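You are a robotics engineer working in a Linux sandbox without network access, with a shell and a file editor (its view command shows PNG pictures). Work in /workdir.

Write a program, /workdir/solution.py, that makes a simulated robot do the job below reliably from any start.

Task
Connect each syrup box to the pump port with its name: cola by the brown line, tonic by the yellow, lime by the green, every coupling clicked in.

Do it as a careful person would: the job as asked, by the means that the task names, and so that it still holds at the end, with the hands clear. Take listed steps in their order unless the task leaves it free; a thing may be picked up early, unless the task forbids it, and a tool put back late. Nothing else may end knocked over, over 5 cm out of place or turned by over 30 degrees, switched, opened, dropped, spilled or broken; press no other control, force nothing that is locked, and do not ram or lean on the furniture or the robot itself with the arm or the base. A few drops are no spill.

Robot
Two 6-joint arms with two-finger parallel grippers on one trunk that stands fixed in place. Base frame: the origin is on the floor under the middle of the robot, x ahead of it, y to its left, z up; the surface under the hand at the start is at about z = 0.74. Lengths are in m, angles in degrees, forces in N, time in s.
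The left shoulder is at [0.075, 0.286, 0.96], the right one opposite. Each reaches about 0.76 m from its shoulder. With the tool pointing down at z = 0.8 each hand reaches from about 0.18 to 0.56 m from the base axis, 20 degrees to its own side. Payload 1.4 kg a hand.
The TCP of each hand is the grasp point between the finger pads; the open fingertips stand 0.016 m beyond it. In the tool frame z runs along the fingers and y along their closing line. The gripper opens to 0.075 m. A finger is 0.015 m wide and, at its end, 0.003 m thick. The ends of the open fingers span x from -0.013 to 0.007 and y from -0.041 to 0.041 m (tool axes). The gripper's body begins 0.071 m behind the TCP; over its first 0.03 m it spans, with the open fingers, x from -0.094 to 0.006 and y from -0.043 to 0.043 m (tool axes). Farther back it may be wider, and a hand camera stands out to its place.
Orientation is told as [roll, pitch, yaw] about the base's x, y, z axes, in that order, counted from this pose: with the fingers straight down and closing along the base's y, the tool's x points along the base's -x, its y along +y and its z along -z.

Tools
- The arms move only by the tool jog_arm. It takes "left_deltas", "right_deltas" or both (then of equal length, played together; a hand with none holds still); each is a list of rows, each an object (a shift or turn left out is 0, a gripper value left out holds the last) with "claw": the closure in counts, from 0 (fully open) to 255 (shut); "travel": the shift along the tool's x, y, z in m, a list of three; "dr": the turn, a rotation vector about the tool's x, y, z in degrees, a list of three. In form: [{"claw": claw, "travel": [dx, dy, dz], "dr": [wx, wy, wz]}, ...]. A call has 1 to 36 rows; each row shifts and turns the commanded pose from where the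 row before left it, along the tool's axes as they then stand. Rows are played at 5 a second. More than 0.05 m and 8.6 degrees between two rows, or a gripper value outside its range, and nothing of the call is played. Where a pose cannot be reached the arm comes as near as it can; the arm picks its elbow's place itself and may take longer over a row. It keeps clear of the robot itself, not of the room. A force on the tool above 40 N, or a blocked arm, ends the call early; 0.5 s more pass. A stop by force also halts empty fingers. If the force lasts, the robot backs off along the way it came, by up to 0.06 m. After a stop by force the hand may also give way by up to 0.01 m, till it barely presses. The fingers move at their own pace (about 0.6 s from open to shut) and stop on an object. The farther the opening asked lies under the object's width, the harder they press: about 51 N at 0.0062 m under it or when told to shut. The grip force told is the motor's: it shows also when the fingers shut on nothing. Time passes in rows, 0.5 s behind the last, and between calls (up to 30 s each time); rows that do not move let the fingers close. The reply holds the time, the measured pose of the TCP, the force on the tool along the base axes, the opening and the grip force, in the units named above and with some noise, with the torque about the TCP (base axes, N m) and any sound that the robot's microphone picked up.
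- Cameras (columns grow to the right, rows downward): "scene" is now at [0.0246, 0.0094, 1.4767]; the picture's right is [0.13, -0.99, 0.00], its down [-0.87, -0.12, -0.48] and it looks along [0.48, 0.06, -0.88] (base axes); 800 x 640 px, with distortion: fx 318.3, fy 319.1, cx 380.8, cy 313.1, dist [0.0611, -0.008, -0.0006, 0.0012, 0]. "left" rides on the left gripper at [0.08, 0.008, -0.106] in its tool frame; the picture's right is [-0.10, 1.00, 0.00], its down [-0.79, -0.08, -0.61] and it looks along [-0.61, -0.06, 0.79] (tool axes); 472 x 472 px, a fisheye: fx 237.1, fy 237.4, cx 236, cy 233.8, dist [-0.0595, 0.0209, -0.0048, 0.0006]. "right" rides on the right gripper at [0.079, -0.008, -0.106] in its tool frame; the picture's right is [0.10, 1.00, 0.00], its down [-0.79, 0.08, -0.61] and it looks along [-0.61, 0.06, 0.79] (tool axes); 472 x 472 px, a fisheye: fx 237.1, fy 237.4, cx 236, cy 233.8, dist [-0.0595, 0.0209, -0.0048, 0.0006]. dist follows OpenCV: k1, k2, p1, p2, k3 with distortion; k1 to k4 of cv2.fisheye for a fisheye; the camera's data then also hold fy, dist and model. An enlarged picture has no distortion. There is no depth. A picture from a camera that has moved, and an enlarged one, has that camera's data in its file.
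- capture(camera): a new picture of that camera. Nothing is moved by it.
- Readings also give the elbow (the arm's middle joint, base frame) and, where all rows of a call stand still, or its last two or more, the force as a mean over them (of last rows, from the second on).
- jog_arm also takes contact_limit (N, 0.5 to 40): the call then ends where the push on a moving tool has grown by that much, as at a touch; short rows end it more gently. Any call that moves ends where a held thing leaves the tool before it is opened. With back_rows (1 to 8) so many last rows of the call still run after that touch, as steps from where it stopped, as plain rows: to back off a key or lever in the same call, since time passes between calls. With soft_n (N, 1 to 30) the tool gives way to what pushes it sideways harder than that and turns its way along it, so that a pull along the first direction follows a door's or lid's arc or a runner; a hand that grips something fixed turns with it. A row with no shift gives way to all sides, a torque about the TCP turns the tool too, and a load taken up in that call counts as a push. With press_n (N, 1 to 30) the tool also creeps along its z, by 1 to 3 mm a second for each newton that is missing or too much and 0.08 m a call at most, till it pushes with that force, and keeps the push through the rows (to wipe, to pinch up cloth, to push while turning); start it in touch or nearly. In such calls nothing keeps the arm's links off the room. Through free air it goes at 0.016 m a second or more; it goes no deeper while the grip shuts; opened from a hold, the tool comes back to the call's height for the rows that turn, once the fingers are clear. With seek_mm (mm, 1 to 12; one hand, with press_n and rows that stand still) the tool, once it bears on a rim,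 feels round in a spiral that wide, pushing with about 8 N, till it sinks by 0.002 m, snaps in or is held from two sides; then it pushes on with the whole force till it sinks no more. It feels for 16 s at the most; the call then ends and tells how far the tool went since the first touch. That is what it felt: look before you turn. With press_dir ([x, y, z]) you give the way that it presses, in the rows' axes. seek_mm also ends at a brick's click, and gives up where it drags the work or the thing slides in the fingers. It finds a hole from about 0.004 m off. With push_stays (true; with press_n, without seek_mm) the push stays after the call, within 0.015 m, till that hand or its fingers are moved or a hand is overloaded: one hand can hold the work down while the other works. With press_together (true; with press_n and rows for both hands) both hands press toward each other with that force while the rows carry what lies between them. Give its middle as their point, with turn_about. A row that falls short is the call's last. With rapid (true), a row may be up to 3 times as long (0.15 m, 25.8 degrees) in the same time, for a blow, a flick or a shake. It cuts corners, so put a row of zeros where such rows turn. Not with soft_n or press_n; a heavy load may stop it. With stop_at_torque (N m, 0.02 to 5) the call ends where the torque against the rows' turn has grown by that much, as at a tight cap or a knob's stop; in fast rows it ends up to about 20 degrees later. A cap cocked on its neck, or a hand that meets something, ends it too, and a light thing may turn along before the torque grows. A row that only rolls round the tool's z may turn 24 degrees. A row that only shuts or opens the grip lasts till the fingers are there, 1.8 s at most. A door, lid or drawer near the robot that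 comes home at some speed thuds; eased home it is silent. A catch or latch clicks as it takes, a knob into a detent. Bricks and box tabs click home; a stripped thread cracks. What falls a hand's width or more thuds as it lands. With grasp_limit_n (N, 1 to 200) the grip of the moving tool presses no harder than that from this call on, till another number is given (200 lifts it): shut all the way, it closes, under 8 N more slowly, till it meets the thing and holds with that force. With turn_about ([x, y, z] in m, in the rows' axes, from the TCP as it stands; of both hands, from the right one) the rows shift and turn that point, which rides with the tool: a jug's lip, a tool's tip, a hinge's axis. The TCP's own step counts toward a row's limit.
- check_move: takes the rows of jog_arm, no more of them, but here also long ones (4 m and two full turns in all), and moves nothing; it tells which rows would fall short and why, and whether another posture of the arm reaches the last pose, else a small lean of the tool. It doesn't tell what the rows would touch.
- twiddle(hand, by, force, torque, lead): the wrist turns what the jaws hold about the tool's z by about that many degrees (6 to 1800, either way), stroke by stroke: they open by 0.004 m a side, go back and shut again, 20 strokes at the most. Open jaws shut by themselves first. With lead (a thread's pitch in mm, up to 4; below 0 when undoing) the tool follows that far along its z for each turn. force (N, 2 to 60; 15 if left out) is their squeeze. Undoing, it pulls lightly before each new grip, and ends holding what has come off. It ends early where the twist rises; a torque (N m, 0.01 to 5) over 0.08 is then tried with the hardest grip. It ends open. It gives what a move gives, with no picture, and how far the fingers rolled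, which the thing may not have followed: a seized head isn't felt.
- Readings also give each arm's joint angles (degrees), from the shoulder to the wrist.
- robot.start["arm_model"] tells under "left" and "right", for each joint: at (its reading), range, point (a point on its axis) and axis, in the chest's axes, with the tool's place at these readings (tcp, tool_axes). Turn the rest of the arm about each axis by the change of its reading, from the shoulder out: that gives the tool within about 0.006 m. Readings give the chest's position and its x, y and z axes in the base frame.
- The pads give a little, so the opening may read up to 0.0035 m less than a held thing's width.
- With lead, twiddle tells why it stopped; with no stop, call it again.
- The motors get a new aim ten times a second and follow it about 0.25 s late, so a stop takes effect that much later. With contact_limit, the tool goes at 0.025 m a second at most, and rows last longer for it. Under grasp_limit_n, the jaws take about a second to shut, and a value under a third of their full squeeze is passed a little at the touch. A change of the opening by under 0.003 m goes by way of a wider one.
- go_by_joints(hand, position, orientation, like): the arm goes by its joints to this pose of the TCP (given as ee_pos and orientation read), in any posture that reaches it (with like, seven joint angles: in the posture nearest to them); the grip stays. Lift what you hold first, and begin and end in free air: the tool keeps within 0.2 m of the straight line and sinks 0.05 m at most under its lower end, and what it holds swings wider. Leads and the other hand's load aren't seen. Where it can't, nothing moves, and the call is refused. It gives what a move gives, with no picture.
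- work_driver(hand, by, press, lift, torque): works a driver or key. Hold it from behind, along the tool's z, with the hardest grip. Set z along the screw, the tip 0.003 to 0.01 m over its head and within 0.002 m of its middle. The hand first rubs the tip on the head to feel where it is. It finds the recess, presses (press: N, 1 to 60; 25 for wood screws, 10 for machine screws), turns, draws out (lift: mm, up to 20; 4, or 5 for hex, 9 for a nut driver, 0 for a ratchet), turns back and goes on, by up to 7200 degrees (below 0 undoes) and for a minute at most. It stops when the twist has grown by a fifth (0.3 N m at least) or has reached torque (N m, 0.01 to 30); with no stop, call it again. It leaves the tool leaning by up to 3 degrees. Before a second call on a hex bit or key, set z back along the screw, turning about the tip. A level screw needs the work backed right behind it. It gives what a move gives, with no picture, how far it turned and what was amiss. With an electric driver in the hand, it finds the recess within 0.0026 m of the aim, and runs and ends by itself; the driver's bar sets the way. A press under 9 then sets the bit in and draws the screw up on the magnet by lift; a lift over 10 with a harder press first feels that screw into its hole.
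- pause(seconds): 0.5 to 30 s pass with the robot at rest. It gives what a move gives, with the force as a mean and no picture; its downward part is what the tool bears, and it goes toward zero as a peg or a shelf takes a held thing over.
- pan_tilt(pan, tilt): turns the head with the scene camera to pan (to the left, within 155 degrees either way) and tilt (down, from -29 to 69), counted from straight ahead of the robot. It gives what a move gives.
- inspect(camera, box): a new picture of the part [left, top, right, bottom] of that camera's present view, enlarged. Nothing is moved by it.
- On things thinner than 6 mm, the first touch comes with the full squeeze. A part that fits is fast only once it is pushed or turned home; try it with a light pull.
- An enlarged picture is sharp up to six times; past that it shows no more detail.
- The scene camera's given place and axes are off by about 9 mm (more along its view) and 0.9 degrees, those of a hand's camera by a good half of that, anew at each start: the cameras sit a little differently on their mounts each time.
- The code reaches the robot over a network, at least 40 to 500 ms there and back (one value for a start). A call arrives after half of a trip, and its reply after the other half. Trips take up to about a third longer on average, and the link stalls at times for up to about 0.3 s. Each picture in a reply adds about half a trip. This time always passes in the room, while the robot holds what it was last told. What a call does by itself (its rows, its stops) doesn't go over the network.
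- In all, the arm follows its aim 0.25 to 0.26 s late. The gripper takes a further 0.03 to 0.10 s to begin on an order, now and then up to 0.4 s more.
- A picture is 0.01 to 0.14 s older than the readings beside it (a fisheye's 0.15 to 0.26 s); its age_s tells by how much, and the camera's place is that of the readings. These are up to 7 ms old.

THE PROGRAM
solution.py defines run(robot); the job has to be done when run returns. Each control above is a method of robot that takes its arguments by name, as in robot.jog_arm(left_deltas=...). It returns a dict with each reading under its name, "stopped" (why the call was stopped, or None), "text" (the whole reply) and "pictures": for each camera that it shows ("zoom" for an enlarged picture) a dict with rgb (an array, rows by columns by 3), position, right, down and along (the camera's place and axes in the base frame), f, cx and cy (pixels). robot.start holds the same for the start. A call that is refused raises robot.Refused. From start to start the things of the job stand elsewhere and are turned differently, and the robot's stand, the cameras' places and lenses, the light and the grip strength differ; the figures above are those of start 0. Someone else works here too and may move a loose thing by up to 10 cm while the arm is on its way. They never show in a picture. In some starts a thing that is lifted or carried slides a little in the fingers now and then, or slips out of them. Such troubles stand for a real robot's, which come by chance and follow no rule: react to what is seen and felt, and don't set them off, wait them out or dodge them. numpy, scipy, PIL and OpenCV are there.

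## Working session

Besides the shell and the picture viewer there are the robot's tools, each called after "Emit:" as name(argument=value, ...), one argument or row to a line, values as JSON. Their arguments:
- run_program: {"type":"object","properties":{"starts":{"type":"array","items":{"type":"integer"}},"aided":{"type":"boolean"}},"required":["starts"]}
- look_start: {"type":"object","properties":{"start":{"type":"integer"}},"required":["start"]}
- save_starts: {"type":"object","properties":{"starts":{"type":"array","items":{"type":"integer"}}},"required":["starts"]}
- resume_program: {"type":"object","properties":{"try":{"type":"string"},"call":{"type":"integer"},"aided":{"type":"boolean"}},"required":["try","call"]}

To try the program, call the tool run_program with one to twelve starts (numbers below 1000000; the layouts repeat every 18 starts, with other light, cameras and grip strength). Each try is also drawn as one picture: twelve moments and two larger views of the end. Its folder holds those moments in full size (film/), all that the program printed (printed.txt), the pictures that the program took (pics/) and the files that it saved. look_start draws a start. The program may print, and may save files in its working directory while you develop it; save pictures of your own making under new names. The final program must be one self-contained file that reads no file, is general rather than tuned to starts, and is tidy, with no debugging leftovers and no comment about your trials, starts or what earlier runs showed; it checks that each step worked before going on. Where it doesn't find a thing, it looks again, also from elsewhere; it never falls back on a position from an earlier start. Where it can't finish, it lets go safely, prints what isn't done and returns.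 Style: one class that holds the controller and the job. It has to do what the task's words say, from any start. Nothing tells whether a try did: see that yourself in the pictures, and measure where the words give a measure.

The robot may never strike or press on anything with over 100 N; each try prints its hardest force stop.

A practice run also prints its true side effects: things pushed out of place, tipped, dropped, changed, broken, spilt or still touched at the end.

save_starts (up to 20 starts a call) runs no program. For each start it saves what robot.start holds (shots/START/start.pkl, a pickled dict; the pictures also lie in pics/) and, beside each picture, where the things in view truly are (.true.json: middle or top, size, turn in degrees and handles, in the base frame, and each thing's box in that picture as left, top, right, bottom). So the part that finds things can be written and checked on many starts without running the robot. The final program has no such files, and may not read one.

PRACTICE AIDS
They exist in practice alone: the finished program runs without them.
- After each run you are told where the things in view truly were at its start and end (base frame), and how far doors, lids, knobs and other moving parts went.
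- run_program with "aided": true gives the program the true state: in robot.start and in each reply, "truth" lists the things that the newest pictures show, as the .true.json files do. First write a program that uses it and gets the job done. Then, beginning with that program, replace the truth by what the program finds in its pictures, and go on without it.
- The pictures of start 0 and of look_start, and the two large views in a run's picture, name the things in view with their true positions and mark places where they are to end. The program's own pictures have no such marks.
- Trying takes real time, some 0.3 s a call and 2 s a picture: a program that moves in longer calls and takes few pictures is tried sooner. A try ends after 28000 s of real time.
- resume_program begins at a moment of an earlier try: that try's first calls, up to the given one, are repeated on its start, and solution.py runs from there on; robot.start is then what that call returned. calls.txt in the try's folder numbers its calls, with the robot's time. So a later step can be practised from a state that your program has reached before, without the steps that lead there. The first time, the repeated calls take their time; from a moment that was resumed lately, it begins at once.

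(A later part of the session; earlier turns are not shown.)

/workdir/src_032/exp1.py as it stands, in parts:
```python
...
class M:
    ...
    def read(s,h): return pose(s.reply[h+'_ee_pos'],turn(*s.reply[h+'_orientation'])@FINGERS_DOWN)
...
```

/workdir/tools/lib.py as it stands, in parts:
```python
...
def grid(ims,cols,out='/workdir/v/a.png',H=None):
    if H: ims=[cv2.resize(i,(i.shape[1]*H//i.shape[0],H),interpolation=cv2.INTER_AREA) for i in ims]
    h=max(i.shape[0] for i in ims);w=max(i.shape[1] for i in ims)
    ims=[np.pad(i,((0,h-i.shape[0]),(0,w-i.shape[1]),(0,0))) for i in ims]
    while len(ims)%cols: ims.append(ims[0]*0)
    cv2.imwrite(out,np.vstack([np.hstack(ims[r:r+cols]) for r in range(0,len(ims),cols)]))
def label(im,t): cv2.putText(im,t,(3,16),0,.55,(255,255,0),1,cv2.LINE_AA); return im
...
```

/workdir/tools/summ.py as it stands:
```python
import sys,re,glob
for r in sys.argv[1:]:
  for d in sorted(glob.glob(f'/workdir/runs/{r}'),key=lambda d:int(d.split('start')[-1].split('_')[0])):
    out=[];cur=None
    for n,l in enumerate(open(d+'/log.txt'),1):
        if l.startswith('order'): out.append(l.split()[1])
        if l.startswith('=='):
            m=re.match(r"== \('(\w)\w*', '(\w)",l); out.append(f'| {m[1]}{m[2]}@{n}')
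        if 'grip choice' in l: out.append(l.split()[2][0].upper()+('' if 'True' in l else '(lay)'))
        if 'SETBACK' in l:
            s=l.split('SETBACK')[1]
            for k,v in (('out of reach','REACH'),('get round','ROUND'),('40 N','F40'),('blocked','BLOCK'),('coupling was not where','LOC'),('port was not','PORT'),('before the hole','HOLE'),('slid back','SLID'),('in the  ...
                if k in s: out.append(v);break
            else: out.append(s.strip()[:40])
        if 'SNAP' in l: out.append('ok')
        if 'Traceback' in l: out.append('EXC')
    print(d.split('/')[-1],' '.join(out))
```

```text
truly, parts that move: teal takeaway box inner wall turns from 90 (shut) to 0 (open) degrees: 0 at the start, 0 to 0 on the way, 0 at the end; teal takeaway box wall top turns from 90 (shut) to 0 (open) degrees: 0 at the start, 0 to 0 on the way, 0 at the end; teal takeaway box left front ear turns from 90 (shut) to 0 (open) degrees: 0 at the start, 0 to 0 on the way, 0 at the end; teal takeaway box left side turns from 90 (shut) to 0 (open) degrees: 0 at the start, 0 to 0 on the way, 0 at the end; teal takeaway box front wall turns from 90 (shut) to 0 (open) degrees: -0 at the start, -0 to -0 on the way, -0 at the end; teal takeaway box left back ear turns from 90 (shut) to 0 (open) degrees: 0 at the start, 0 to 0 on the way, 0 at the end; teal takeaway box right front ear turns from 90 (shut) to 0 (open) degrees: 0 at the start, 0 to 0 on the way, 0 at the end
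LIME box: stopped in row 4 (left hand): the force on the tool passed its limit at 44 N (the readings are from after the stop); the commanded pose is now the measured one
LIME box: the fingers did not get round the coupling
LIME box: stopped in row 4 (left hand): the force on the tool passed its limit at 44 N (the readings are from after the stop); the commanded pose is now the measured one
All three lines are connected and every coupling has clicked in.

start 247: the program ran to its end; ended at 319 s after 233 calls; force stops 0; side effects: none; picture: runs/033_start247/film.png
truly, at the start (base frame, m): green line middle [0.478, 0.012, 0.744]; green coupling middle [0.488, 0.278, 0.749], turned 175.0 degrees; green coupling middle [0.469, -0.254, 0.749], turned 175.0 degrees; brown line middle [0.427, 0.014, 0.744]; brown coupling middle [0.432, 0.28, 0.749], turned 176.0 degrees; brown coupling middle [0.423, -0.252, 0.749], turned 176.0 degrees; yellow line middle [0.359, 0.005, 0.744]; yellow coupling middle [0.373, 0.27, 0.749], turned 174.0 degrees; yellow coupling middle [0.345, -0.261, 0.749], turned 174.0 degrees; syrup pump unit middle [0.6, -0.161, 0.794], turned -95.0 degrees; lime syrup box middle [0.621, 0.05, 0.786], turned -90.0 degrees; tonic syrup box middle [0.621, 0.155, 0.786], turned -90.0 degrees
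truly, at the end (base frame, m): green line middle [0.409, -0.029, 0.761]; green coupling middle [0.527, 0.05, 0.782], turned -58.0 degrees; green coupling middle [0.527, -0.17, 0.782], turned -167.0 degrees; brown line middle [0.425, 0.069, 0.759]; brown coupling middle [0.527, 0.26, 0.782], turned 26.0 degrees; brown coupling middle [0.526, -0.09, 0.782], turned -112.0 degrees; yellow line middle [0.43, -0.047, 0.763]; yellow coupling middle [0.527, 0.154, 0.782], turned -40.0 degrees; yellow coupling middle [0.526, -0.248, 0.782], turned 109.0 degrees; teal takeaway box left front ear middle [0.357, 0.423, 0.741], turned to 0.0 degrees (shut 90.0, open 0.0); teal takeaway box left side middle [0.357, 0.528, 0.741], turned to 0.0 degrees (shut 90.0, open 0.0); small green bottle middle [0.315, -0.615, 0.802], turned -14.0 degrees; small purple bottle middle [0.4, -0.615, 0.802], turned 5.0 degrees; teal takeaway box left back ear middle [0.357, 0.631, 0.741], turned to 0.0 degrees (shut 90.0, open 0.0); teal takeaway box front wall middle [0.455, 0.424, 0.741], turned to -0.0 degrees (shut 90.0, open 0.0); teal takeaway box wall top middle [0.455, 0.401, 0.741], turned to 0.0 degrees (shut 90.0, open 0.0)
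truly, parts that move: teal takeaway box left front ear turns from 90 (shut) to 0 (open) degrees: 0 at the start, 0 to 0 on the way, 0 at the end; teal takeaway box left side turns from 90 (shut) to 0 (open) degrees: 0 at the start, 0 to 0 on the way, 0 at the end; teal takeaway box front wall turns from 90 (shut) to 0 (open) degrees: -0 at the start, -0 to -0 on the way, -0 at the end; teal takeaway box left back ear turns from 90 (shut) to 0 (open) degrees: 0 at the start, 0 to 0 on the way, 0 at the end; teal takeaway box wall top turns from 90 (shut) to 0 (open) degrees: 0 at the start, 0 to 0 on the way, 0 at the end; teal takeaway box inner wall turns from 90 (shut) to 0 (open) degrees: 0 at the start, 0 to 0 on the way, 0 at the end; teal takeaway box right front ear turns from 90 (shut) to 0 (open) degrees: 0 at the start, 0 to 0 on the way, 0 at the end
All three lines are connected and every coupling has clicked in.

start 248: the program ran to its end; ended at 403 s after 306 calls; force stops 0; side effects: none; picture: runs/033_start248/film.png
truly, at the start (base frame, m): green line middle [0.482, -0.01, 0.744]; green coupling middle [0.482, 0.256, 0.749], turned 178.0 degrees; green coupling middle [0.482, -0.276, 0.749], turned 177.0 degrees; brown line middle [0.435, 0.006, 0.744]; brown coupling middle [0.444, 0.272, 0.749], turned 175.0 degrees; brown coupling middle [0.426, -0.259, 0.749], turned 175.0 degrees; yellow line middle [0.349, -0.006, 0.744]; yellow coupling middle [0.377, 0.258, 0.749], turned 171.0 degrees; yellow coupling middle [0.321, -0.271, 0.749], turned 171.0 degrees; small green bottle middle [0.315, -0.615, 0.802], turned -14.0 degrees; small purple bottle middle [0.4, -0.615, 0.802], turned 5.0 degrees; small blue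 bottle middle [0.315, -0.725, 0.802], turned -7.0 degrees; small orange bottle middle [0.4, -0.725, 0.802], turned 9.0 degrees; lime syrup box middle [0.621, 0.05, 0.786], turned -90.0 degrees; tonic syrup box middle [0.621, 0.155, 0.786], turned -90.0 degrees
truly, at the end (base frame, m): green line middle [0.407, -0.025, 0.762]; green coupling middle [0.527, 0.051, 0.782], turned -145.0 degrees; green coupling middle [0.527, -0.162, 0.782], turned -150.0 degrees; brown line middle [0.422, 0.07, 0.759]; brown coupling middle [0.527, 0.259, 0.782], turned -88.0 degrees; brown coupling middle [0.526, -0.083, 0.782], turned 117.0 degrees; yellow line middle [0.427, -0.043, 0.762]; yellow coupling middle [0.527, 0.154, 0.782], turned -67.0 degrees; yellow coupling middle [0.526, -0.241, 0.782], turned -152.0 degrees; teal takeaway box left front ear middle [0.357, 0.423, 0.741], turned to 0.0 degrees (shut 90.0, open 0.0); teal takeaway box left side middle [0.357, 0.528, 0.741], turned to 0.0 degrees (shut 90.0, open 0.0); small green bottle middle [0.315, -0.615, 0.802], turned -14.0 degrees; small purple bottle middle [0.4, -0.615, 0.802], turned 5.0 degrees; teal takeaway box front wall middle [0.455, 0.424, 0.741], turned to -0.0 degrees (shut 90.0, open 0.0); teal takeaway box wall top middle [0.455, 0.401, 0.741], turned to 0.0 degrees (shut 90.0, open 0.0); teal takeaway box inner wall middle [0.455, 0.379, 0.741], turned to 0.0 degrees (shut 90.0, open 0.0)
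truly, parts that move: teal takeaway box left front ear turns from 90 (shut) to 0 (open) degrees: 0 at the start, 0 to 0 on the way, 0 at the end; teal takeaway box left side turns from 90 (shut) to 0 (open) degrees: 0 at the start, 0 to 0 on the way, 0 at the end; teal takeaway box front wall turns from 90 (shut) to 0 (open) degrees: -0 at the start, -0 to -0 on the way, -0 at the end; teal takeaway box wall top turns from 90 (shut) to 0 (open) degrees: 0 at the start, 0 to 0 on the way, 0 at the end; teal takeaway box inner wall turns from 90 (shut) to 0 (open) degrees: 0 at the start, 0 to 0 on the way, 0 at the end; teal takeaway box left back ear turns from 90 (shut) to 0 (open) degrees: 0 at the start, 0 to 0 on the way, 0 at the end; teal takeaway box right front ear turns from 90 (shut) to 0 (open) degrees: 0 at the start, 0 to 0 on the way, 0 at the end
LIME box: the fingers did not get round the coupling
LIME box: the fingers did not get round the coupling
LIME box: the fingers did not get round the coupling
LIME box: the fingers did not get round the coupling
All three lines are connected and every coupling has clicked in.

start 249: the program ran to its end; ended at 337 s after 214 calls; force stops 0; side effects: none; picture: runs/033_start249/film.png
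truly, at the start (base frame, m): green line middle [0.429, 0.083, 0.744]; green coupling middle [0.422, 0.349, 0.749], turned 179.0 degrees; green coupling middle [0.436, -0.183, 0.749], turned 178.0 degrees; brown line middle [0.382, 0.119, 0.744]; brown coupling middle [0.374, 0.384, 0.749], turned 179.0 degrees; brown coupling middle [0.391, -0.147, 0.749], turned 179.0 degrees; yellow line middle [0.312, 0.122, 0.744]; yellow coupling middle [0.278, 0.385, 0.749], turned -176.0 degrees; yellow coupling middle [0.347, -0.143, 0.749], turned -175.0 degrees; lime syrup box middle [0.571, 0.15, 0.786], turned -90.0 degrees; syrup pump unit middle [0.556, -0.051, 0.794], turned -90.0 degrees; tonic syrup box middle [0.571, 0.255, 0.786], turned -90.0 degrees; cola syrup box middle [0.571, 0.36, 0.786], turned -90.0 degrees; teal takeaway box inner wall middle [0.405, 0.479, 0.741], turned to 0.0 degrees (shut 90.0, open 0.0)
truly, at the end (base frame, m): green line middle [0.358, 0.082, 0.761]; green coupling middle [0.477, 0.151, 0.782], turned -69.0 degrees; green coupling middle [0.477, -0.052, 0.782], turned -150.0 degrees; brown line middle [0.366, 0.181, 0.759]; brown coupling middle [0.477, 0.36, 0.782], turned -34.0 degrees; brown coupling middle [0.476, 0.028, 0.782], turned 152.0 degrees; yellow line middle [0.376, 0.062, 0.762]; yellow coupling middle [0.477, 0.254, 0.782], turned -54.0 degrees; yellow coupling middle [0.477, -0.131, 0.782], turned 180.0 degrees; small green bottle middle [0.265, -0.515, 0.802], turned -14.0 degrees; small purple bottle middle [0.35, -0.515, 0.802], turned 5.0 degrees; teal takeaway box left front ear middle [0.307, 0.523, 0.741], turned to 0.0 degrees (shut 90.0, open 0.0); teal takeaway box inner wall middle [0.405,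 0.479, 0.741], turned to 0.0 degrees (shut 90.0, open 0.0); teal takeaway box wall top middle [0.405, 0.501, 0.741], turned to 0.0 degrees (shut 90.0, open 0.0); teal takeaway box front wall middle [0.405, 0.524, 0.741], turned to -0.0 degrees (shut 90.0, open 0.0); small blue bottle middle [0.265, -0.625, 0.802], turned -7.0 degrees
truly, parts that move: teal takeaway box inner wall turns from 90 (shut) to 0 (open) degrees: 0 at the start, 0 to 0 on the way, 0 at the end; teal takeaway box left front ear turns from 90 (shut) to 0 (open) degrees: 0 at the start, 0 to 0 on the way, 0 at the end; teal takeaway box wall top turns from 90 (shut) to 0 (open) degrees: 0 at the start, 0 to 0 on the way, 0 at the end; teal takeaway box front wall turns from 90 (shut) to 0 (open) degrees: -0 at the start, -0 to -0 on the way, -0 at the end; teal takeaway box left side turns from 90 (shut) to 0 (open) degrees: 0 at the start, 0 to 0 on the way, 0 at the end; teal takeaway box right front ear turns from 90 (shut) to 0 (open) degrees: 0 at the start, 0 to 0 on the way, 0 at the end
All three lines are connected and every coupling has clicked in.

start 250: the program ran to its end; ended at 364 s after 213 calls; force stops 0; side effects: none; picture: runs/033_start250/film.png
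truly, at the start (base frame, m): green line middle [0.482, 0.14, 0.744]; green coupling middle [0.482, 0.406, 0.749], turned 178.0 degrees; green coupling middle [0.482, -0.126, 0.749], turned 177.0 degrees; brown line middle [0.444, 0.162, 0.744]; brown coupling middle [0.445, 0.428, 0.749], turned 177.0 degrees; brown coupling middle [0.444, -0.104, 0.749], turned 177.0 degrees; yellow line middle [0.363, 0.161, 0.744]; yellow coupling middle [0.345, 0.426, 0.749], turned -179.0 degrees; yellow coupling middle [0.381, -0.104, 0.749], turned -179.0 degrees; small green bottle middle [0.315, -0.465, 0.802], turned -14.0 degrees; small purple bottle middle [0.4, -0.465, 0.802], turned 5.0 degrees; small blue bottle middle [0.315, -0.575, 0.802], turned -7.0 degrees; small orange bottle middle [0.4, -0.575, 0.802], turned 9.0 degrees; lime syrup box middle [0.621, 0.2, 0.786], turned -90.0 degrees; bitters stand middle [0.615, -0.505, 0.76], turned 0.0 degrees; syrup pump unit middle [0.596, 0.004, 0.794], turned -94.0 degrees
truly, at the end (base frame, m): green line middle [0.394, 0.112, 0.761]; green coupling middle [0.527, 0.2, 0.782], turned -93.0 degrees; green coupling middle [0.527, -0.001, 0.782], turned -104.0 degrees; brown line middle [0.411, 0.239, 0.768]; brown coupling middle [0.527, 0.41, 0.782], turned 165.0 degrees; brown coupling middle [0.526, 0.079, 0.782], turned -173.0 degrees; yellow line middle [0.428, 0.11, 0.773]; yellow coupling middle [0.527, 0.305, 0.782], turned -78.0 degrees; yellow coupling middle [0.526, -0.081, 0.782], turned -138.0 degrees; small green bottle middle [0.315, -0.465, 0.802], turned -14.0 degrees; small purple bottle middle [0.4, -0.465, 0.802], turned 5.0 degrees; small blue bottle middle [0.315, -0.575, 0.802], turned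 -7.0 degrees; teal takeaway box left front ear middle [0.358, 0.574, 0.742], turned to 0.0 degrees (shut 90.0, open 0.0); small orange bottle middle [0.4, -0.575, 0.802], turned 9.0 degrees; teal takeaway box inner wall middle [0.457, 0.53, 0.741], turned to 0.0 degrees (shut 90.0, open 0.0); teal takeaway box wall top middle [0.457, 0.553, 0.741], turned to 0.0 degrees (shut 90.0, open 0.0)
truly, parts that move: teal takeaway box left front ear turns from 90 (shut) to 0 (open) degrees: 0 at the start, 0 to 0 on the way, 0 at the end; teal takeaway box inner wall turns from 90 (shut) to 0 (open) degrees: 0 at the start, 0 to 0 on the way, 0 at the end; teal takeaway box wall top turns from 90 (shut) to 0 (open) degrees: 0 at the start, 0 to 0 on the way, 0 at the end; teal takeaway box front wall turns from 90 (shut) to 0 (open) degrees: -0 at the start, -0 to -0 on the way, -0 at the end; teal takeaway box left side turns from 90 (shut) to 0 (open) degrees: 0 at the start, 0 to 0 on the way, 0 at the end; teal takeaway box right front ear turns from 90 (shut) to 0 (open) degrees: 0 at the start, 0 to 0 on the way, 0 at the end
All three lines are connected and every coupling has clicked in.

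start 251: the program ran to its end; ended at 342 s after 266 calls; force stops 2, the hardest at 49 N; side effects: none; picture: runs/033_start251/film.png
truly, at the start (base frame, m): green line middle [0.449, 0.088, 0.744]; green coupling middle [0.452, 0.354, 0.749], turned 177.0 degrees; green coupling middle [0.445, -0.178, 0.749], turned 176.0 degrees; brown line middle [0.342, 0.028, 0.744]; brown coupling middle [0.405, 0.286, 0.749], turned 168.0 degrees; brown coupling middle [0.282, -0.231, 0.749], turned 169.0 degrees; yellow line middle [0.301, 0.054, 0.746]; yellow coupling middle [0.312, 0.308, 0.749], turned 157.0 degrees; yellow coupling middle [0.399, -0.185, 0.749], turned -53.0 degrees; small green bottle middle [0.265, -0.565, 0.802], turned -14.0 degrees; small purple bottle middle [0.35, -0.565, 0.802], turned 5.0 degrees; small blue bottle middle [0.265, -0.675, 0.802], turned -7.0 degrees; small orange bottle middle [0.35, -0.675, 0.802], turned 9.0 degrees; lime syrup box middle [0.571, 0.1, 0.786], turned -90.0 degrees; tonic syrup box middle [0.571, 0.205, 0.786], turned -90.0 degrees; cola syrup box middle [0.571, 0.31, 0.786], turned -90.0 degrees
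truly, at the end (base frame, m): green line middle [0.359, 0.021, 0.761]; green coupling middle [0.477, 0.1, 0.782], turned -155.0 degrees; green coupling middle [0.477, -0.121, 0.782], turned -100.0 degrees; brown line middle [0.371, 0.122, 0.758]; brown coupling middle [0.477, 0.31, 0.782], turned 3.0 degrees; brown coupling middle [0.476, -0.041, 0.782], turned 101.0 degrees; yellow line middle [0.383, 0.0, 0.762]; yellow coupling middle [0.477, 0.204, 0.782], turned -25.0 degrees; yellow coupling middle [0.477, -0.2, 0.782], turned -107.0 degrees; small green bottle middle [0.265, -0.565, 0.802], turned -14.0 degrees; teal takeaway box left front ear middle [0.307, 0.473, 0.741], turned to 0.0 degrees (shut 90.0, open 0.0); small purple bottle middle [0.35, -0.565, 0.802], turned 5.0 degrees; teal takeaway box left side middle [0.307, 0.578, 0.741], turned to 0.0 degrees (shut 90.0, open 0.0); teal takeaway box wall top middle [0.405, 0.451, 0.741], turned to 0.0 degrees (shut 90.0, open 0.0); teal takeaway box front wall middle [0.405, 0.474, 0.741], turned to -0.0 degrees (shut 90.0, open 0.0); teal takeaway box inner wall middle [0.405, 0.429, 0.741], turned to 0.0 degrees (shut 90.0, open 0.0)
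truly, parts that move: teal takeaway box left front ear turns from 90 (shut) to 0 (open) degrees: 0 at the start, 0 to 0 on the way, 0 at the end; teal takeaway box left side turns from 90 (shut) to 0 (open) degrees: 0 at the start, 0 to 0 on the way, 0 at the end; teal takeaway box wall top turns from 90 (shut) to 0 (open) degrees: 0 at the start, 0 to 0 on the way, 0 at the end; teal takeaway box front wall turns from 90 (shut) to 0 (open) degrees: -0 at the start, -0 to -0 on the way, -0 at the end; teal takeaway box inner wall turns from 90 (shut) to 0 (open) degrees: 0 at the start, 0 to 0 on the way, 0 at the end; teal takeaway box left back ear turns from 90 (shut) to 0 (open) degrees: 0 at the start, 0 to 0 on the way, 0 at the end; teal takeaway box right front ear turns from 90 (shut) to 0 (open) degrees: 0 at the start, 0 to 0 on the way, 0 at the end
LIME box: stopped in row 4 (left hand): the force on the tool passed its limit at 49 N (the readings are from after the stop); the commanded pose is now the measured one
LIME box: stopped in row 4 (left hand): the force on the tool passed its limit at 47 N (the readings are from after the stop); the commanded pose is now the measured one
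All three lines are connected and every coupling has clicked in.
```

View /workdir/runs/033_start245/film.png

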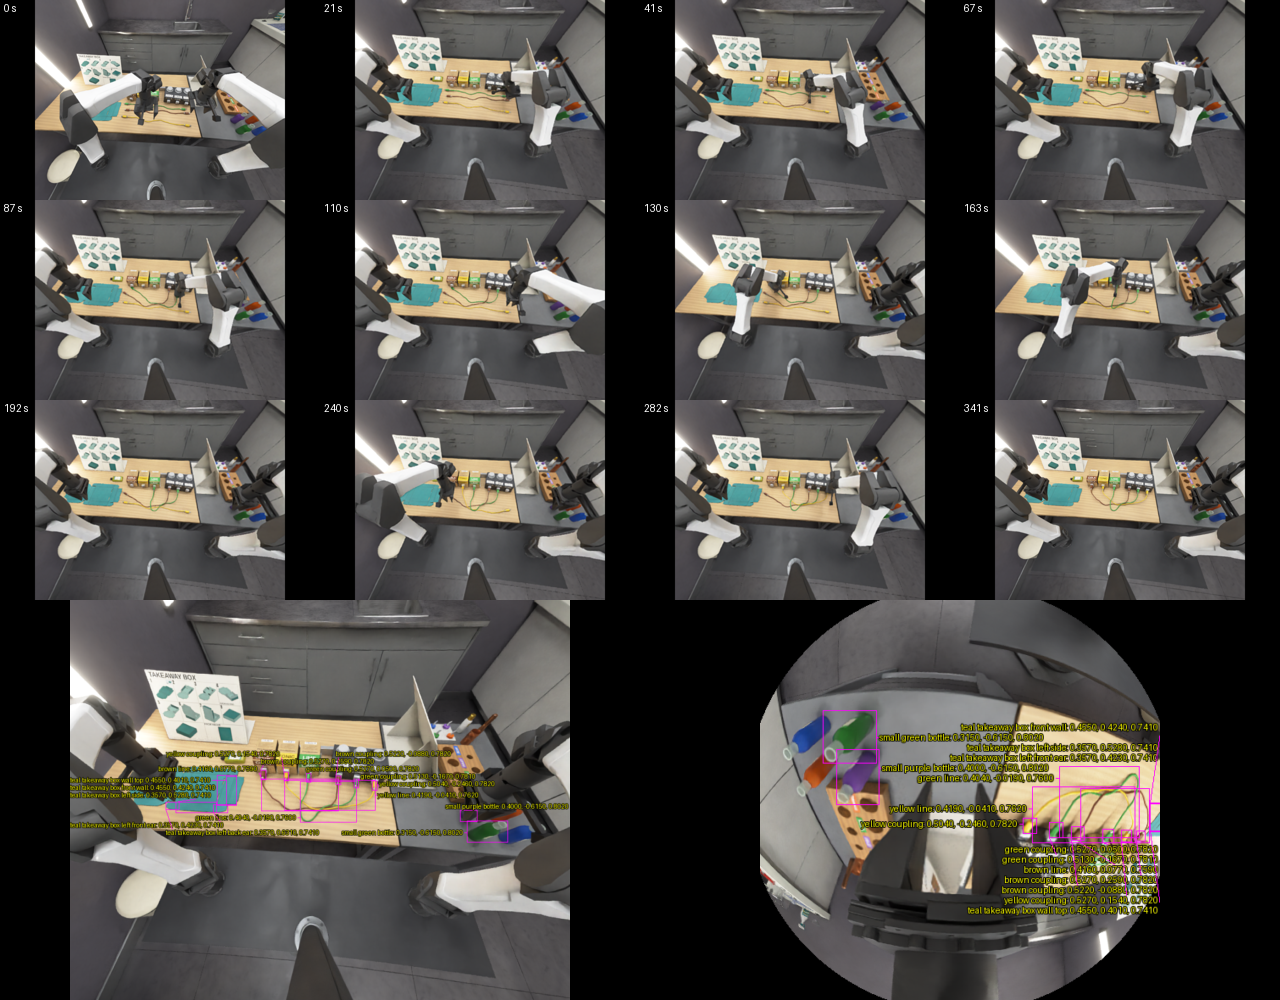

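```bash
cd /workdir && cp solution.py solution_033.py.bak && cp -r src src_033 && ls runs/033_start246 && ls runs/033_start246/pics | wc -l && grep -n -i "stopped\|limit" runs/033_start246/calls.txt | cut -c1-250 | head; sed -n 1,6p runs/033_start246/calls.txt | cut -c1-250; cat tools/lib.py
```

```text
calls.txt
film
film.png
pics
printed.txt
solution.py
226
1 2.4 s jog_arm
2 4.3 s jog_arm
3 5.5 s pan_tilt
4 5.5 s capture
5 5.6 s inspect
6 6.4 s inspect
import pickle,glob,sys,time
def load_src(ns):
    for f in sorted(glob.glob('/workdir/src/[a-d]_*.py')): exec(compile(open(f).read(),f,'exec'),ns)
load_src(globals())
np.set_printoptions(precision=4,suppress=True,linewidth=200)
def draw(pic,frame,pts,im=None,col=(255,0,255),S=1):
    if im is None: im=cv2.resize(pic['rgb'][:,:,::-1],None,fx=S,fy=S,interpolation=cv2.INTER_CUBIC)
    for p in project(pic,apply(frame,pts)): cv2.circle(im,tuple(int(v) for v in np.rint(((p+.5)*S-.5)*16)),12,col,-1,cv2.LINE_AA,4)
    return im
def grid(ims,cols,out='/workdir/v/a.png',H=None):
    if H: ims=[cv2.resize(i,(i.shape[1]*H//i.shape[0],H),interpolation=cv2.INTER_AREA) for i in ims]
    h=max(i.shape[0] for i in ims);w=max(i.shape[1] for i in ims)
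    ims=[np.pad(i,((0,h-i.shape[0]),(0,w-i.shape[1]),(0,0))) for i in ims]
    while len(ims)%cols: ims.append(ims[0]*0)
    cv2.imwrite(out,np.vstack([np.hstack(ims[r:r+cols]) for r in range(0,len(ims),cols)]))
def label(im,t): cv2.putText(im,t,(3,16),0,.55,(255,255,0),1,cv2.LINE_AA); return im
def ang(f): return Rotation.from_matrix(f[:3,:3]).as_euler('xyz',degrees=True).round(1)
def rec(r): return pickle.load(open(glob.glob(f'/workdir/runs/{r}/rec.pkl')[0],'rb'))
def unpack(a):
    return {**a,'rgb':cv2.imdecode(a['rgb'],1)} if isinstance(a,dict) and a.get('packed') else a
def recs(r):
    R=pickle.load(open(glob.glob(f'/workdir/runs/{r}/rec.pkl')[0],'rb'))
    for x in R: x['args']=[unpack(a) for a in x['args']]
    return R
def topdown(pic,pitch=.002):
    v=top_view(pic,pose([.38,.04,.745]),pic['rgb'][:,:,::-1].copy(),(.26,.46),pitch)[0]
    for x in (.2,.3,.4,.5): cv2.line(v,(0,int((.64-x)/pitch)),(8,int((.64-x)/pitch)),(255,0,255))
    return v
```

```bash
cd /workdir && sed -n 72,150p runs/033_start251/calls.txt | awk '{printf "%s %s %s | ", $1,$2,substr($4,1,4)}'; echo; ls runs/033_start251/pics | grep png | sed -n 28,62p | tr '\n' ' '; echo; grep -h -B9 "SETBACK stopped in row" runs/02[56]_*/log.txt | cut -c1-230 | head -70
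```

```text
72 95.4 jog_ | 73 96.6 jog_ | 74 97.8 jog_ | 75 99.0 jog_ | 76 100.2 jog_ | 77 101.5 jog_ | 78 102.7 jog_ | 79 103.7 jog_ | 80 105.3 jog_ | 81 106.5 go_b | 82 106.6 insp | 83 107.3 insp | 84 107.9 insp | 85 108.5 chec | 86 113.1 jog_ | 87 113.1 insp | 88 116.1 jog_ | 89 116.2 insp | 90 118.1 jog_ | 91 118.2 insp | 92 119.8 jog_ | 93 121.1 jog_ | 94 122.5 go_b | 95 122.6 insp | 96 123.2 insp | 97 123.7 insp | 98 124.3 chec | 99 129.1 jog_ | 100 129.2 insp | 101 132.3 jog_ | 102 132.4 insp | 103 134.2 jog_ | 104 134.3 insp | 105 136.0 jog_ | 106 137.2 jog_ | 107 138.6 go_b | 108 138.7 insp | 109 139.3 insp | 110 139.9 insp | 111 140.5 chec | 112 144.9 jog_ | 113 145.0 insp | 114 148.0 jog_ | 115 148.1 insp | 116 149.9 jog_ | 117 150.0 insp | 118 151.7 jog_ | 119 151.8 insp | 120 154.1 jog_ | 121 158.1 jog_ | 122 159.4 jog_ | 123 160.6 jog_ | 124 161.8 jog_ | 125 164.2 jog_ | 126 165.6 go_b | 127 165.6 insp | 128 166.3 insp | 129 166.8 insp | 130 167.6 chec | 131 171.8 jog_ | 132 171.9 insp | 133 174.8 jog_ | 134 174.9 insp | 135 176.8 jog_ | 136 176.9 insp | 137 178.6 jog_ | 138 178.6 insp | 139 180.9 jog_ | 140 184.1 jog_ | 141 184.2 insp | 142 186.6 jog_ | 143 186.7 insp | 144 188.8 jog_ | 145 188.8 insp | 146 190.5 jog_ | 147 190.6 insp | 148 192.2 jog_ | 149 192.3 insp | 150 193.8 jog_ | 
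073_zoom.png 075_zoom.png 077_zoom.png 080_zoom.png 082_zoom.png 098_zoom.png 099_zoom.png 100_zoom.png 104_zoom.png 106_zoom.png 108_zoom.png 113_zoom.png 114_zoom.png 115_zoom.png 119_zoom.png 121_zoom.png 123_zoom.png 128_zoom.png 129_zoom.png 130_zoom.png 134_zoom.png 136_zoom.png 138_zoom.png 140_zoom.png 150_zoom.png 151_zoom.png 152_zoom.png 155_zoom.png 158_zoom.png 160_zoom.png 162_zoom.png 166_zoom.png 168_zoom.png 170_zoom.png 172_zoom.png 
    reach err [-3.3  0.3  3.5] miss [-0.2  0.6  0.1 -1.6 -0.7 -0.2] lag [ 0.2  0.4 -0.2 -0.6 -0.1  0.1] t 150.8
  #42 find_lying_coupling (0.008, array([-0.7, -1.2,  0.5,  0.6,  0.3,  0.1]), array([0.63, 0.94])) 0.7s
    reach err [-3.6  1.5  3. ] miss [ 0.1  0.5  0.3 -1.7 -0.3  0.2] lag [ 0.2  0.7 -0.  -1.3 -0.3  0.2] t 152.9
  #43 find_lying_coupling (0.008, array([ 0.2, -0.4, -0.2, -0.1,  0. , -0.1]), array([0.63, 0.93])) 0.6s
    reach err [-4.   1.2  2.9] miss [ 0.1  0.5  0.2 -1.7 -0.3  0.1] lag [ 0.2  0.9  0.1 -2.1 -0.5  0.2] t 155.2
  #44 find_lying_coupling (0.008, array([-0.7, -0. , -0.2,  0. ,  0.2,  0. ]), array([0.63, 0.93])) 0.6s
  grip 0.0053 49.9
  lay [0.423 0.382 0.741] 51.71444927310479
   ! 165.1 ['stopped in row 16 (left hand): the force on the tool passed its limit at 40 N (the readings are from after the stop); the commanded pose is now the measured one']
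  SETBACK stopped in row 16 (left hand): the force on the tool passed its limit at 40 N (the readings are from after the stop); the commanded pose is now the measured one t 165.1
--
  #71 find_lying_coupling (0.04, array([ 4.1, 11.4, -5.8,  2. , -0.4, -2.6]), array([0.67, 0.91], dtype=float32)) 2.5s
    reach err [0.8 1.9 0.3] miss [ 0.4 -0.3  0.4 -0.1  0.   0.2] lag [ 0.2 -0.1  0.1 -0.2  0.1  0.2] t 277.6
  #72 find_lying_coupling (0.008, array([-1.3, -0.2, -0.7,  1.8,  0.5,  0.4]), array([0.61, 0.84])) 0.6s
    reach err [-0.4 -1.  -1.6] miss [-0.2 -0.1 -0.5  0.7 -0.  -0.3] lag [ 0.1 -0.1 -0.2  0.2  0.1  0.1] t 280.1
  #73 find_lying_coupling (0.008, array([-1.8, -3.7,  0.4,  0.2,  0.6, -0. ]), array([0.54, 0.8 ])) 0.6s
    reach err [1.  0.8 1. ] miss [-0.  -0.   0.4 -0.5 -0.3 -0. ] lag [ 0.1 -0.1  0.  -0.1  0.1  0.1] t 282.2
  #74 find_lying_coupling (0.008, array([ 2.4,  3.7,  0.7, -0.2, -0.4,  3.8]), array([0.49, 0.84])) 0.6s
   ! 284.1 ['heard: thud', 'stopped in row 1 (left hand): the force on the tool passed its limit at 40 N (the readings are from after the stop); the commanded pose is now the measured one']
  grip 0.0188 0.0
  SETBACK stopped in row 1 (left hand): the force on the tool passed its limit at 40 N (the readings are from after the stop); the commanded pose is now the measured one t 284.1
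```

```bash
cd /workdir && mkdir -p v && python3 - <<'E'
exec(open('tools/lib.py').read())
d='runs/033_start251/pics/'
ims=[label(cv2.imread(d+f'{n:03d}_zoom.png'),str(n)) for n in (100,106,108,115,121,123,130,136,140)]
print([i.shape for i in ims])
ims=[cv2.resize(i,(500,int(500*i.shape[0]/i.shape[1]))) for i in ims]
grid(ims,3)
E
grep -h "the force on the tool" runs/0[23]*/log.txt | grep SETBACK | sed 's/.*SETBACK//' | cut -c1-40 | sort | uniq -c | sort -rn | head -12; python3 tools/summ.py '02[0-6]_*' | grep -c .; python3 tools/summ.py '02[5-6]_*'
```

```text
[(640, 800, 3), (472, 472, 3), (472, 472, 3), (640, 800, 3), (472, 472, 3), (472, 472, 3), (640, 800, 3), (472, 472, 3), (472, 472, 3)]
      4  stopped in row 1 (left hand): the force
      3  stopped in row 3 (right hand): the forc
      3  stopped in row 3 (left hand): the force
      2  stopped in row 1 (right hand): the forc
      1  stopped in row 7 (right hand): the forc
      1  stopped in row 5 (left hand): the force
      1  stopped in row 4 (right hand): the forc
      1  stopped in row 4 (left hand): the force
      1  stopped in row 18 (right hand): the for
      1  stopped in row 16 (left hand): the forc
8
025_start202 | pC@3 R ok | pL@45 R ok | bL@82 L ok | bT@125 L ok | pT@162 R ok | bC@199 L ok
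025_start203 | pC@3 R ok | pL@41 R ok | bL@80 L ok | bT@124 L ok | pT@172 R ok | bC@209 L ok
025_start204 | pC@3 R ok | pL@71 R ok | bL@108 L ok | bT@146 L ok | pT@183 R ok | bC@225 L ok
025_start206 | pC@3 R ok | pL@41 R ok | bL@78 L ok | bT@116 L ok | pT@153 R ok | bC@190 L ok
025_start207 | pC@3 L ok | pL@46 R ok | bL@89 L(lay) F40 | bL@110 L ok | bT@152 L SQUARE | bT@167 L F40 | bT@183 L ok | pT@230 L ok | bC@267 L ok
025_start208 | pC@3 R ok | pL@41 R ok | bL@78 L ok | bT@118 L ok | pT@155 R ok | bC@197 L ok
025_start209 | pC@3 R ok | pL@41 R ok | bL@80 L(lay) | bL@97 L ok | bT@136 L ok | pT@173 R ok | bC@210 L ok
025_start210 | pC@3 R ok | pL@41 R ok | bL@86 L ok | bT@128 L ok | pT@165 R ok | bC@207 L ok
025_start211 | pC@3 R ok | pL@43 R ok | bL@87 L(lay) | bL@108 L ok | bT@145 L ok | pT@182 R ok | bC@221 L ok
025_start213 | pC@3 R ok | pL@46 R ok | bL@88 L ok | bT@126 L ok | pT@166 R ok | bC@211 L ok
026_start216 | pC@3 R ok | pL@41 R ok | bL@78 L ok | bT@121 L ok | pT@158 R ok | bC@195 L ok
026_start217 | pC@3 L ok | pL@43 R ok | bL@81 L(lay) | bL@99 L ok | bT@136 L ok | pT@180 R ok | bC@222 L ok
026_start218 | pC@3 R ok | pL@41 R ok | bL@78 L ok | bT@118 L ok | pT@155 R ok | bC@192 L ok
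026_start219 | pC@3 R ok | pL@41 R ok | bL@81 L ok | bT@121 L ok | pT@163 R ok | bC@203 L ok
026_start221 | pC@3 R ok | pL@41 R ok | bL@86 L ok | bT@133 L ok | pT@170 R ok | bC@207 L ok
026_start223 | pC@3 R ok | pL@41 R ok | bL@78 L ok | bT@116 L ok | pT@153 R ok | bC@190 L ok
026_start225 | pC@3 L ok | pL@43 R ok | bL@88 L(lay) | bL@104 L ok | bT@141 L ok | pT@182 R ok | bC@224 L ok
026_start227 | pC@3 R ok | pL@41 R ok | bL@83 L(lay) | bL@100 L ok | bT@139 L ok | pT@176 R ok | bC@213 L ok
026_start230 | pC@3 R ok | pL@61 R ok | bL@115 L ok | bT@161 L ok | pT@198 R ok | bC@255 L LOC | bC@265 L ok
026_start232 | pC@3 L ok | pL@43 L ok | bL@84 L ok | bT@121 L ok | pT@160 L REACH | pT@195 R(lay) | pT@222 R PORT | pT@258 R ok | bC@303 L ok
026_start233 | pC@3 R ok | pL@49 R ok | bL@91 L(lay) | bL@108 L ok | bT@145 L ok | pT@182 R ok | bC@227 L ok
026_start237 | pC@3 R ok | pL@51 R ok | bL@90 L ok | bT@132 L ok | pT@169 R ok | bC@211 L okTraceback (most recent call last):
  File "/workdir/tools/summ.py", line 5, in <module>
    for n,l in enumerate(open(d+'/log.txt'),1):
                         ~~~~^^^^^^^^^^^^^^
FileNotFoundError: [Errno 2] No such file or directory: '/workdir/runs/022_start189/log.txt'
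```

View /workdir/v/a.png

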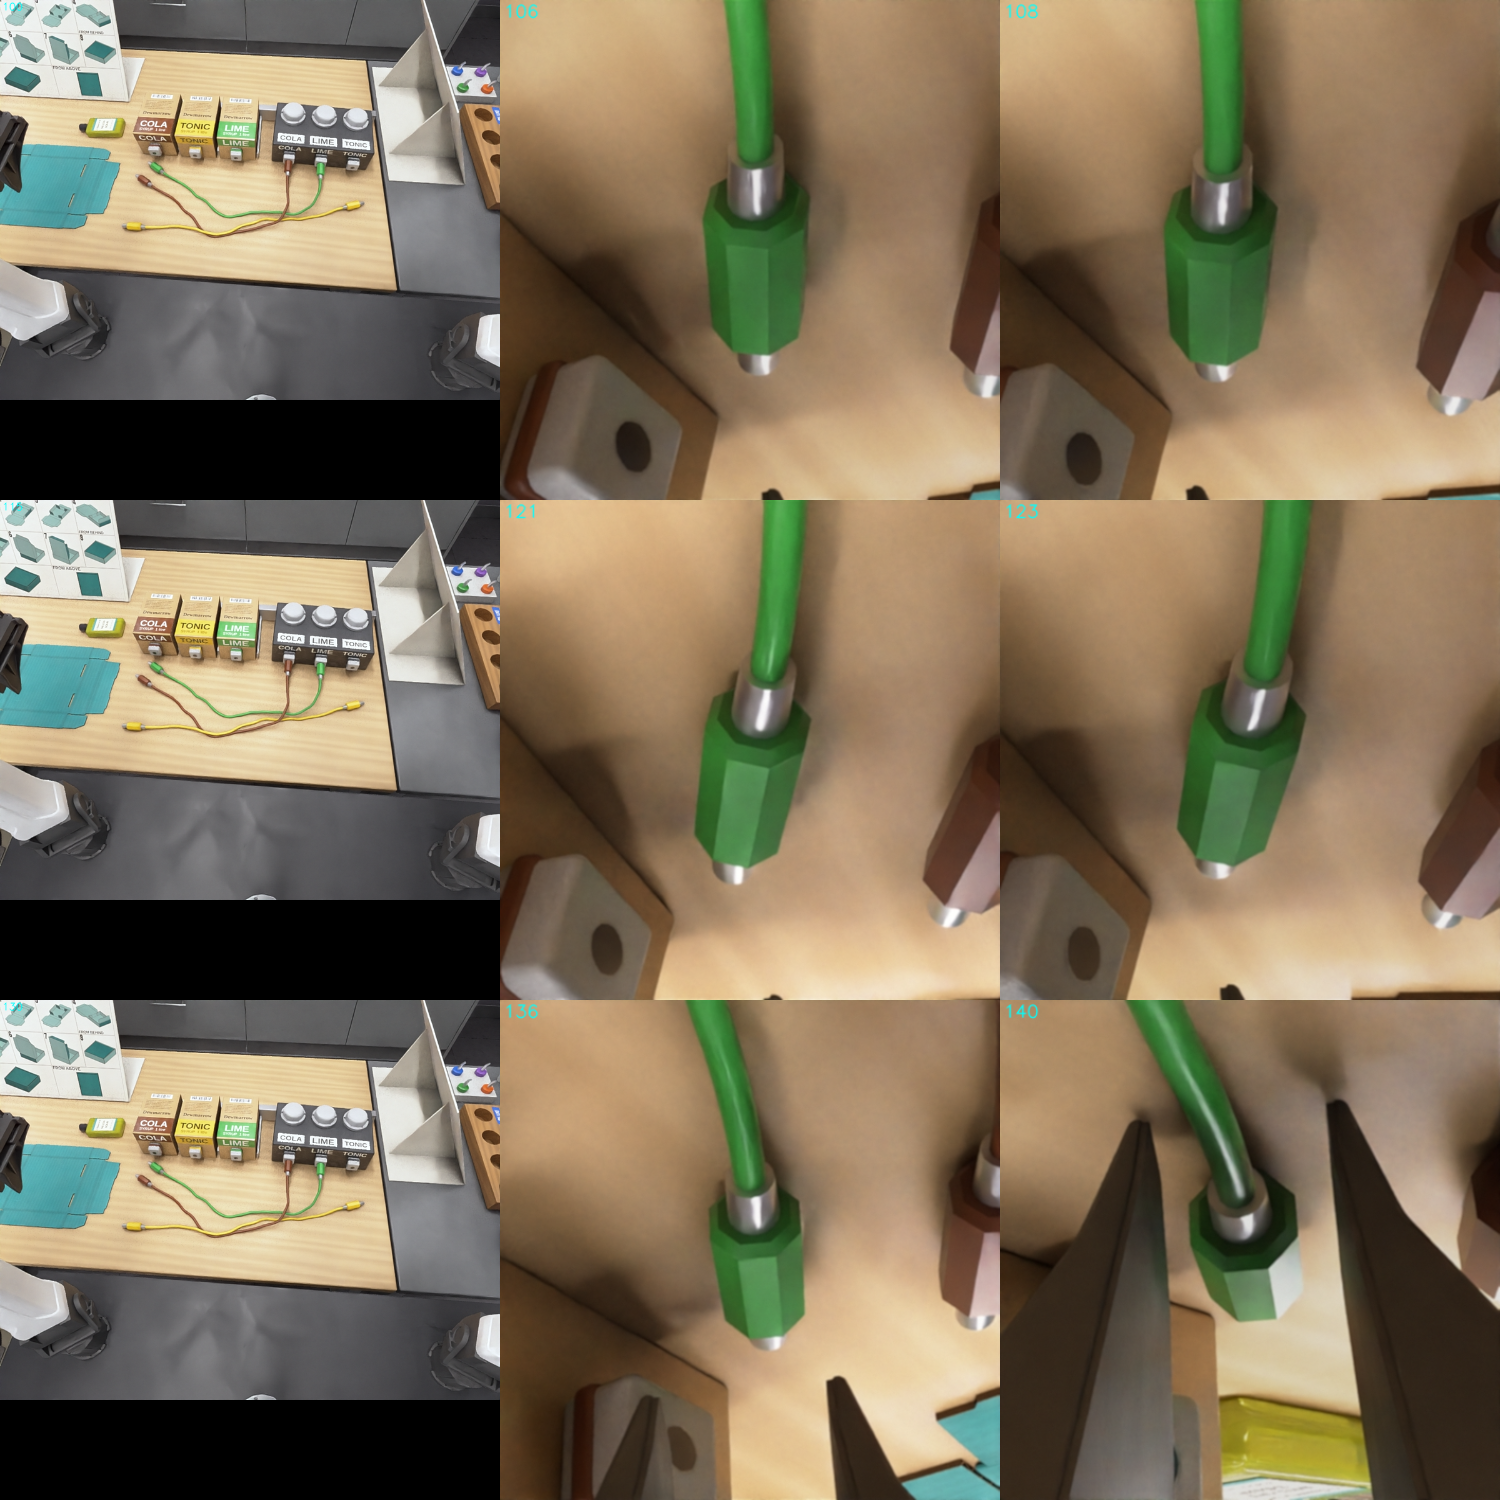

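```bash
cd /workdir && cat runs/033_start251/pics/108_zoom.json | head -c 900; echo; ls runs/033_start251/pics | head -8; ls shots | head -50 | tr '\n' ' '; for s in 240 246 248; do echo; echo $s; ls runs/033_start$s/pics | grep png | sed 's/_zoom.png//' | tr '\n' ' '; done
```

```text
{"position": [0.3892, 0.2085, 0.8444], "right": [-0.7791, 0.5782, -0.2421], "down": [-0.0126, 0.3717, 0.9282], "along": [0.6268, 0.7263, -0.2823], "f": 805.1, "cx": 112.8, "cy": 553.0, "age_s": 0.188}
000_left.json
000_left.png
000_right.json
000_right.png
000_scene.json
000_scene.png
004_scene.json
004_scene.png
0 1 10 100 101 102 103 104 105 106 107 108 109 11 110 111 112 113 114 115 116 117 118 119 12 120 121 122 123 124 125 126 127 128 129 13 130 131 132 133 134 135 136 137 14 15 16 17 2 3 
240
000_left.png 000_right.png 000_scene.png 005_scene.png 006 007 008 009 010 014 016 019 021 023 027 030 032 034 037 039 041 045 047 050 059 060 061 065 067 069 072 076 078 080 083 085 087 090 092 094 112 113 114 118 120 122 124 128 131 133 135 150 151 152 156 158 160 162 165 169 170 171 175 177 183 184 185 188 190 193 195 204 205 206 209 212 214 216 219 221 224 226 240 241 242 245 248 250 252 255 257 259 263 265 279 280 281 284 286 288 291 294 296 298 300 302 304 318 319 320 324 326 328 330 333 335 338 341 343 355 356 
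246
000_left.png 000_right.png 000_scene.png 005_scene.png 006 007 008 009 010 014 016 019 021 023 027 030 032 034 037 053 054 055 059 061 063 066 070 072 074 077 093 094 095 098 101 103 105 110 111 112 116 118 120 123 126 127 128 132 134 136 141 142 143 147 149 151 153 156 158 167 168 169 173 175 177 179 183 185 187 190 192 195 198 210 211 212 216 218 220 222 226 228 230 232 234 236 250 251 252 256 258 260 262 266 268 270 272 286 287 288 291 294 296 298 300 302 305 307 309 312 315 325 326 
248
000_left.png 000_right.png 000_scene.png 005_scene.png 006 007 008 009 010 014 016 019 021 023 027 030 032 034 051 052 053 057 059 062 064 068 070 073 075 091 092 093 097 100 102 104 107 111 112 114 117 120 122 124 129 130 131 135 137 139 141 146 147 148 152 154 156 158 160 165 166 167 171 173 175 177 179 181 191 192 193 196 199 201 203 206 209 211 214 216 219 231 232 233 237 239 241 243 247 249 251 253 267 268 269 273 275 277 279 282 284 287 289 303 304 305 308 310 312 314 316 319 322 324 326 329 331 345 346 
```

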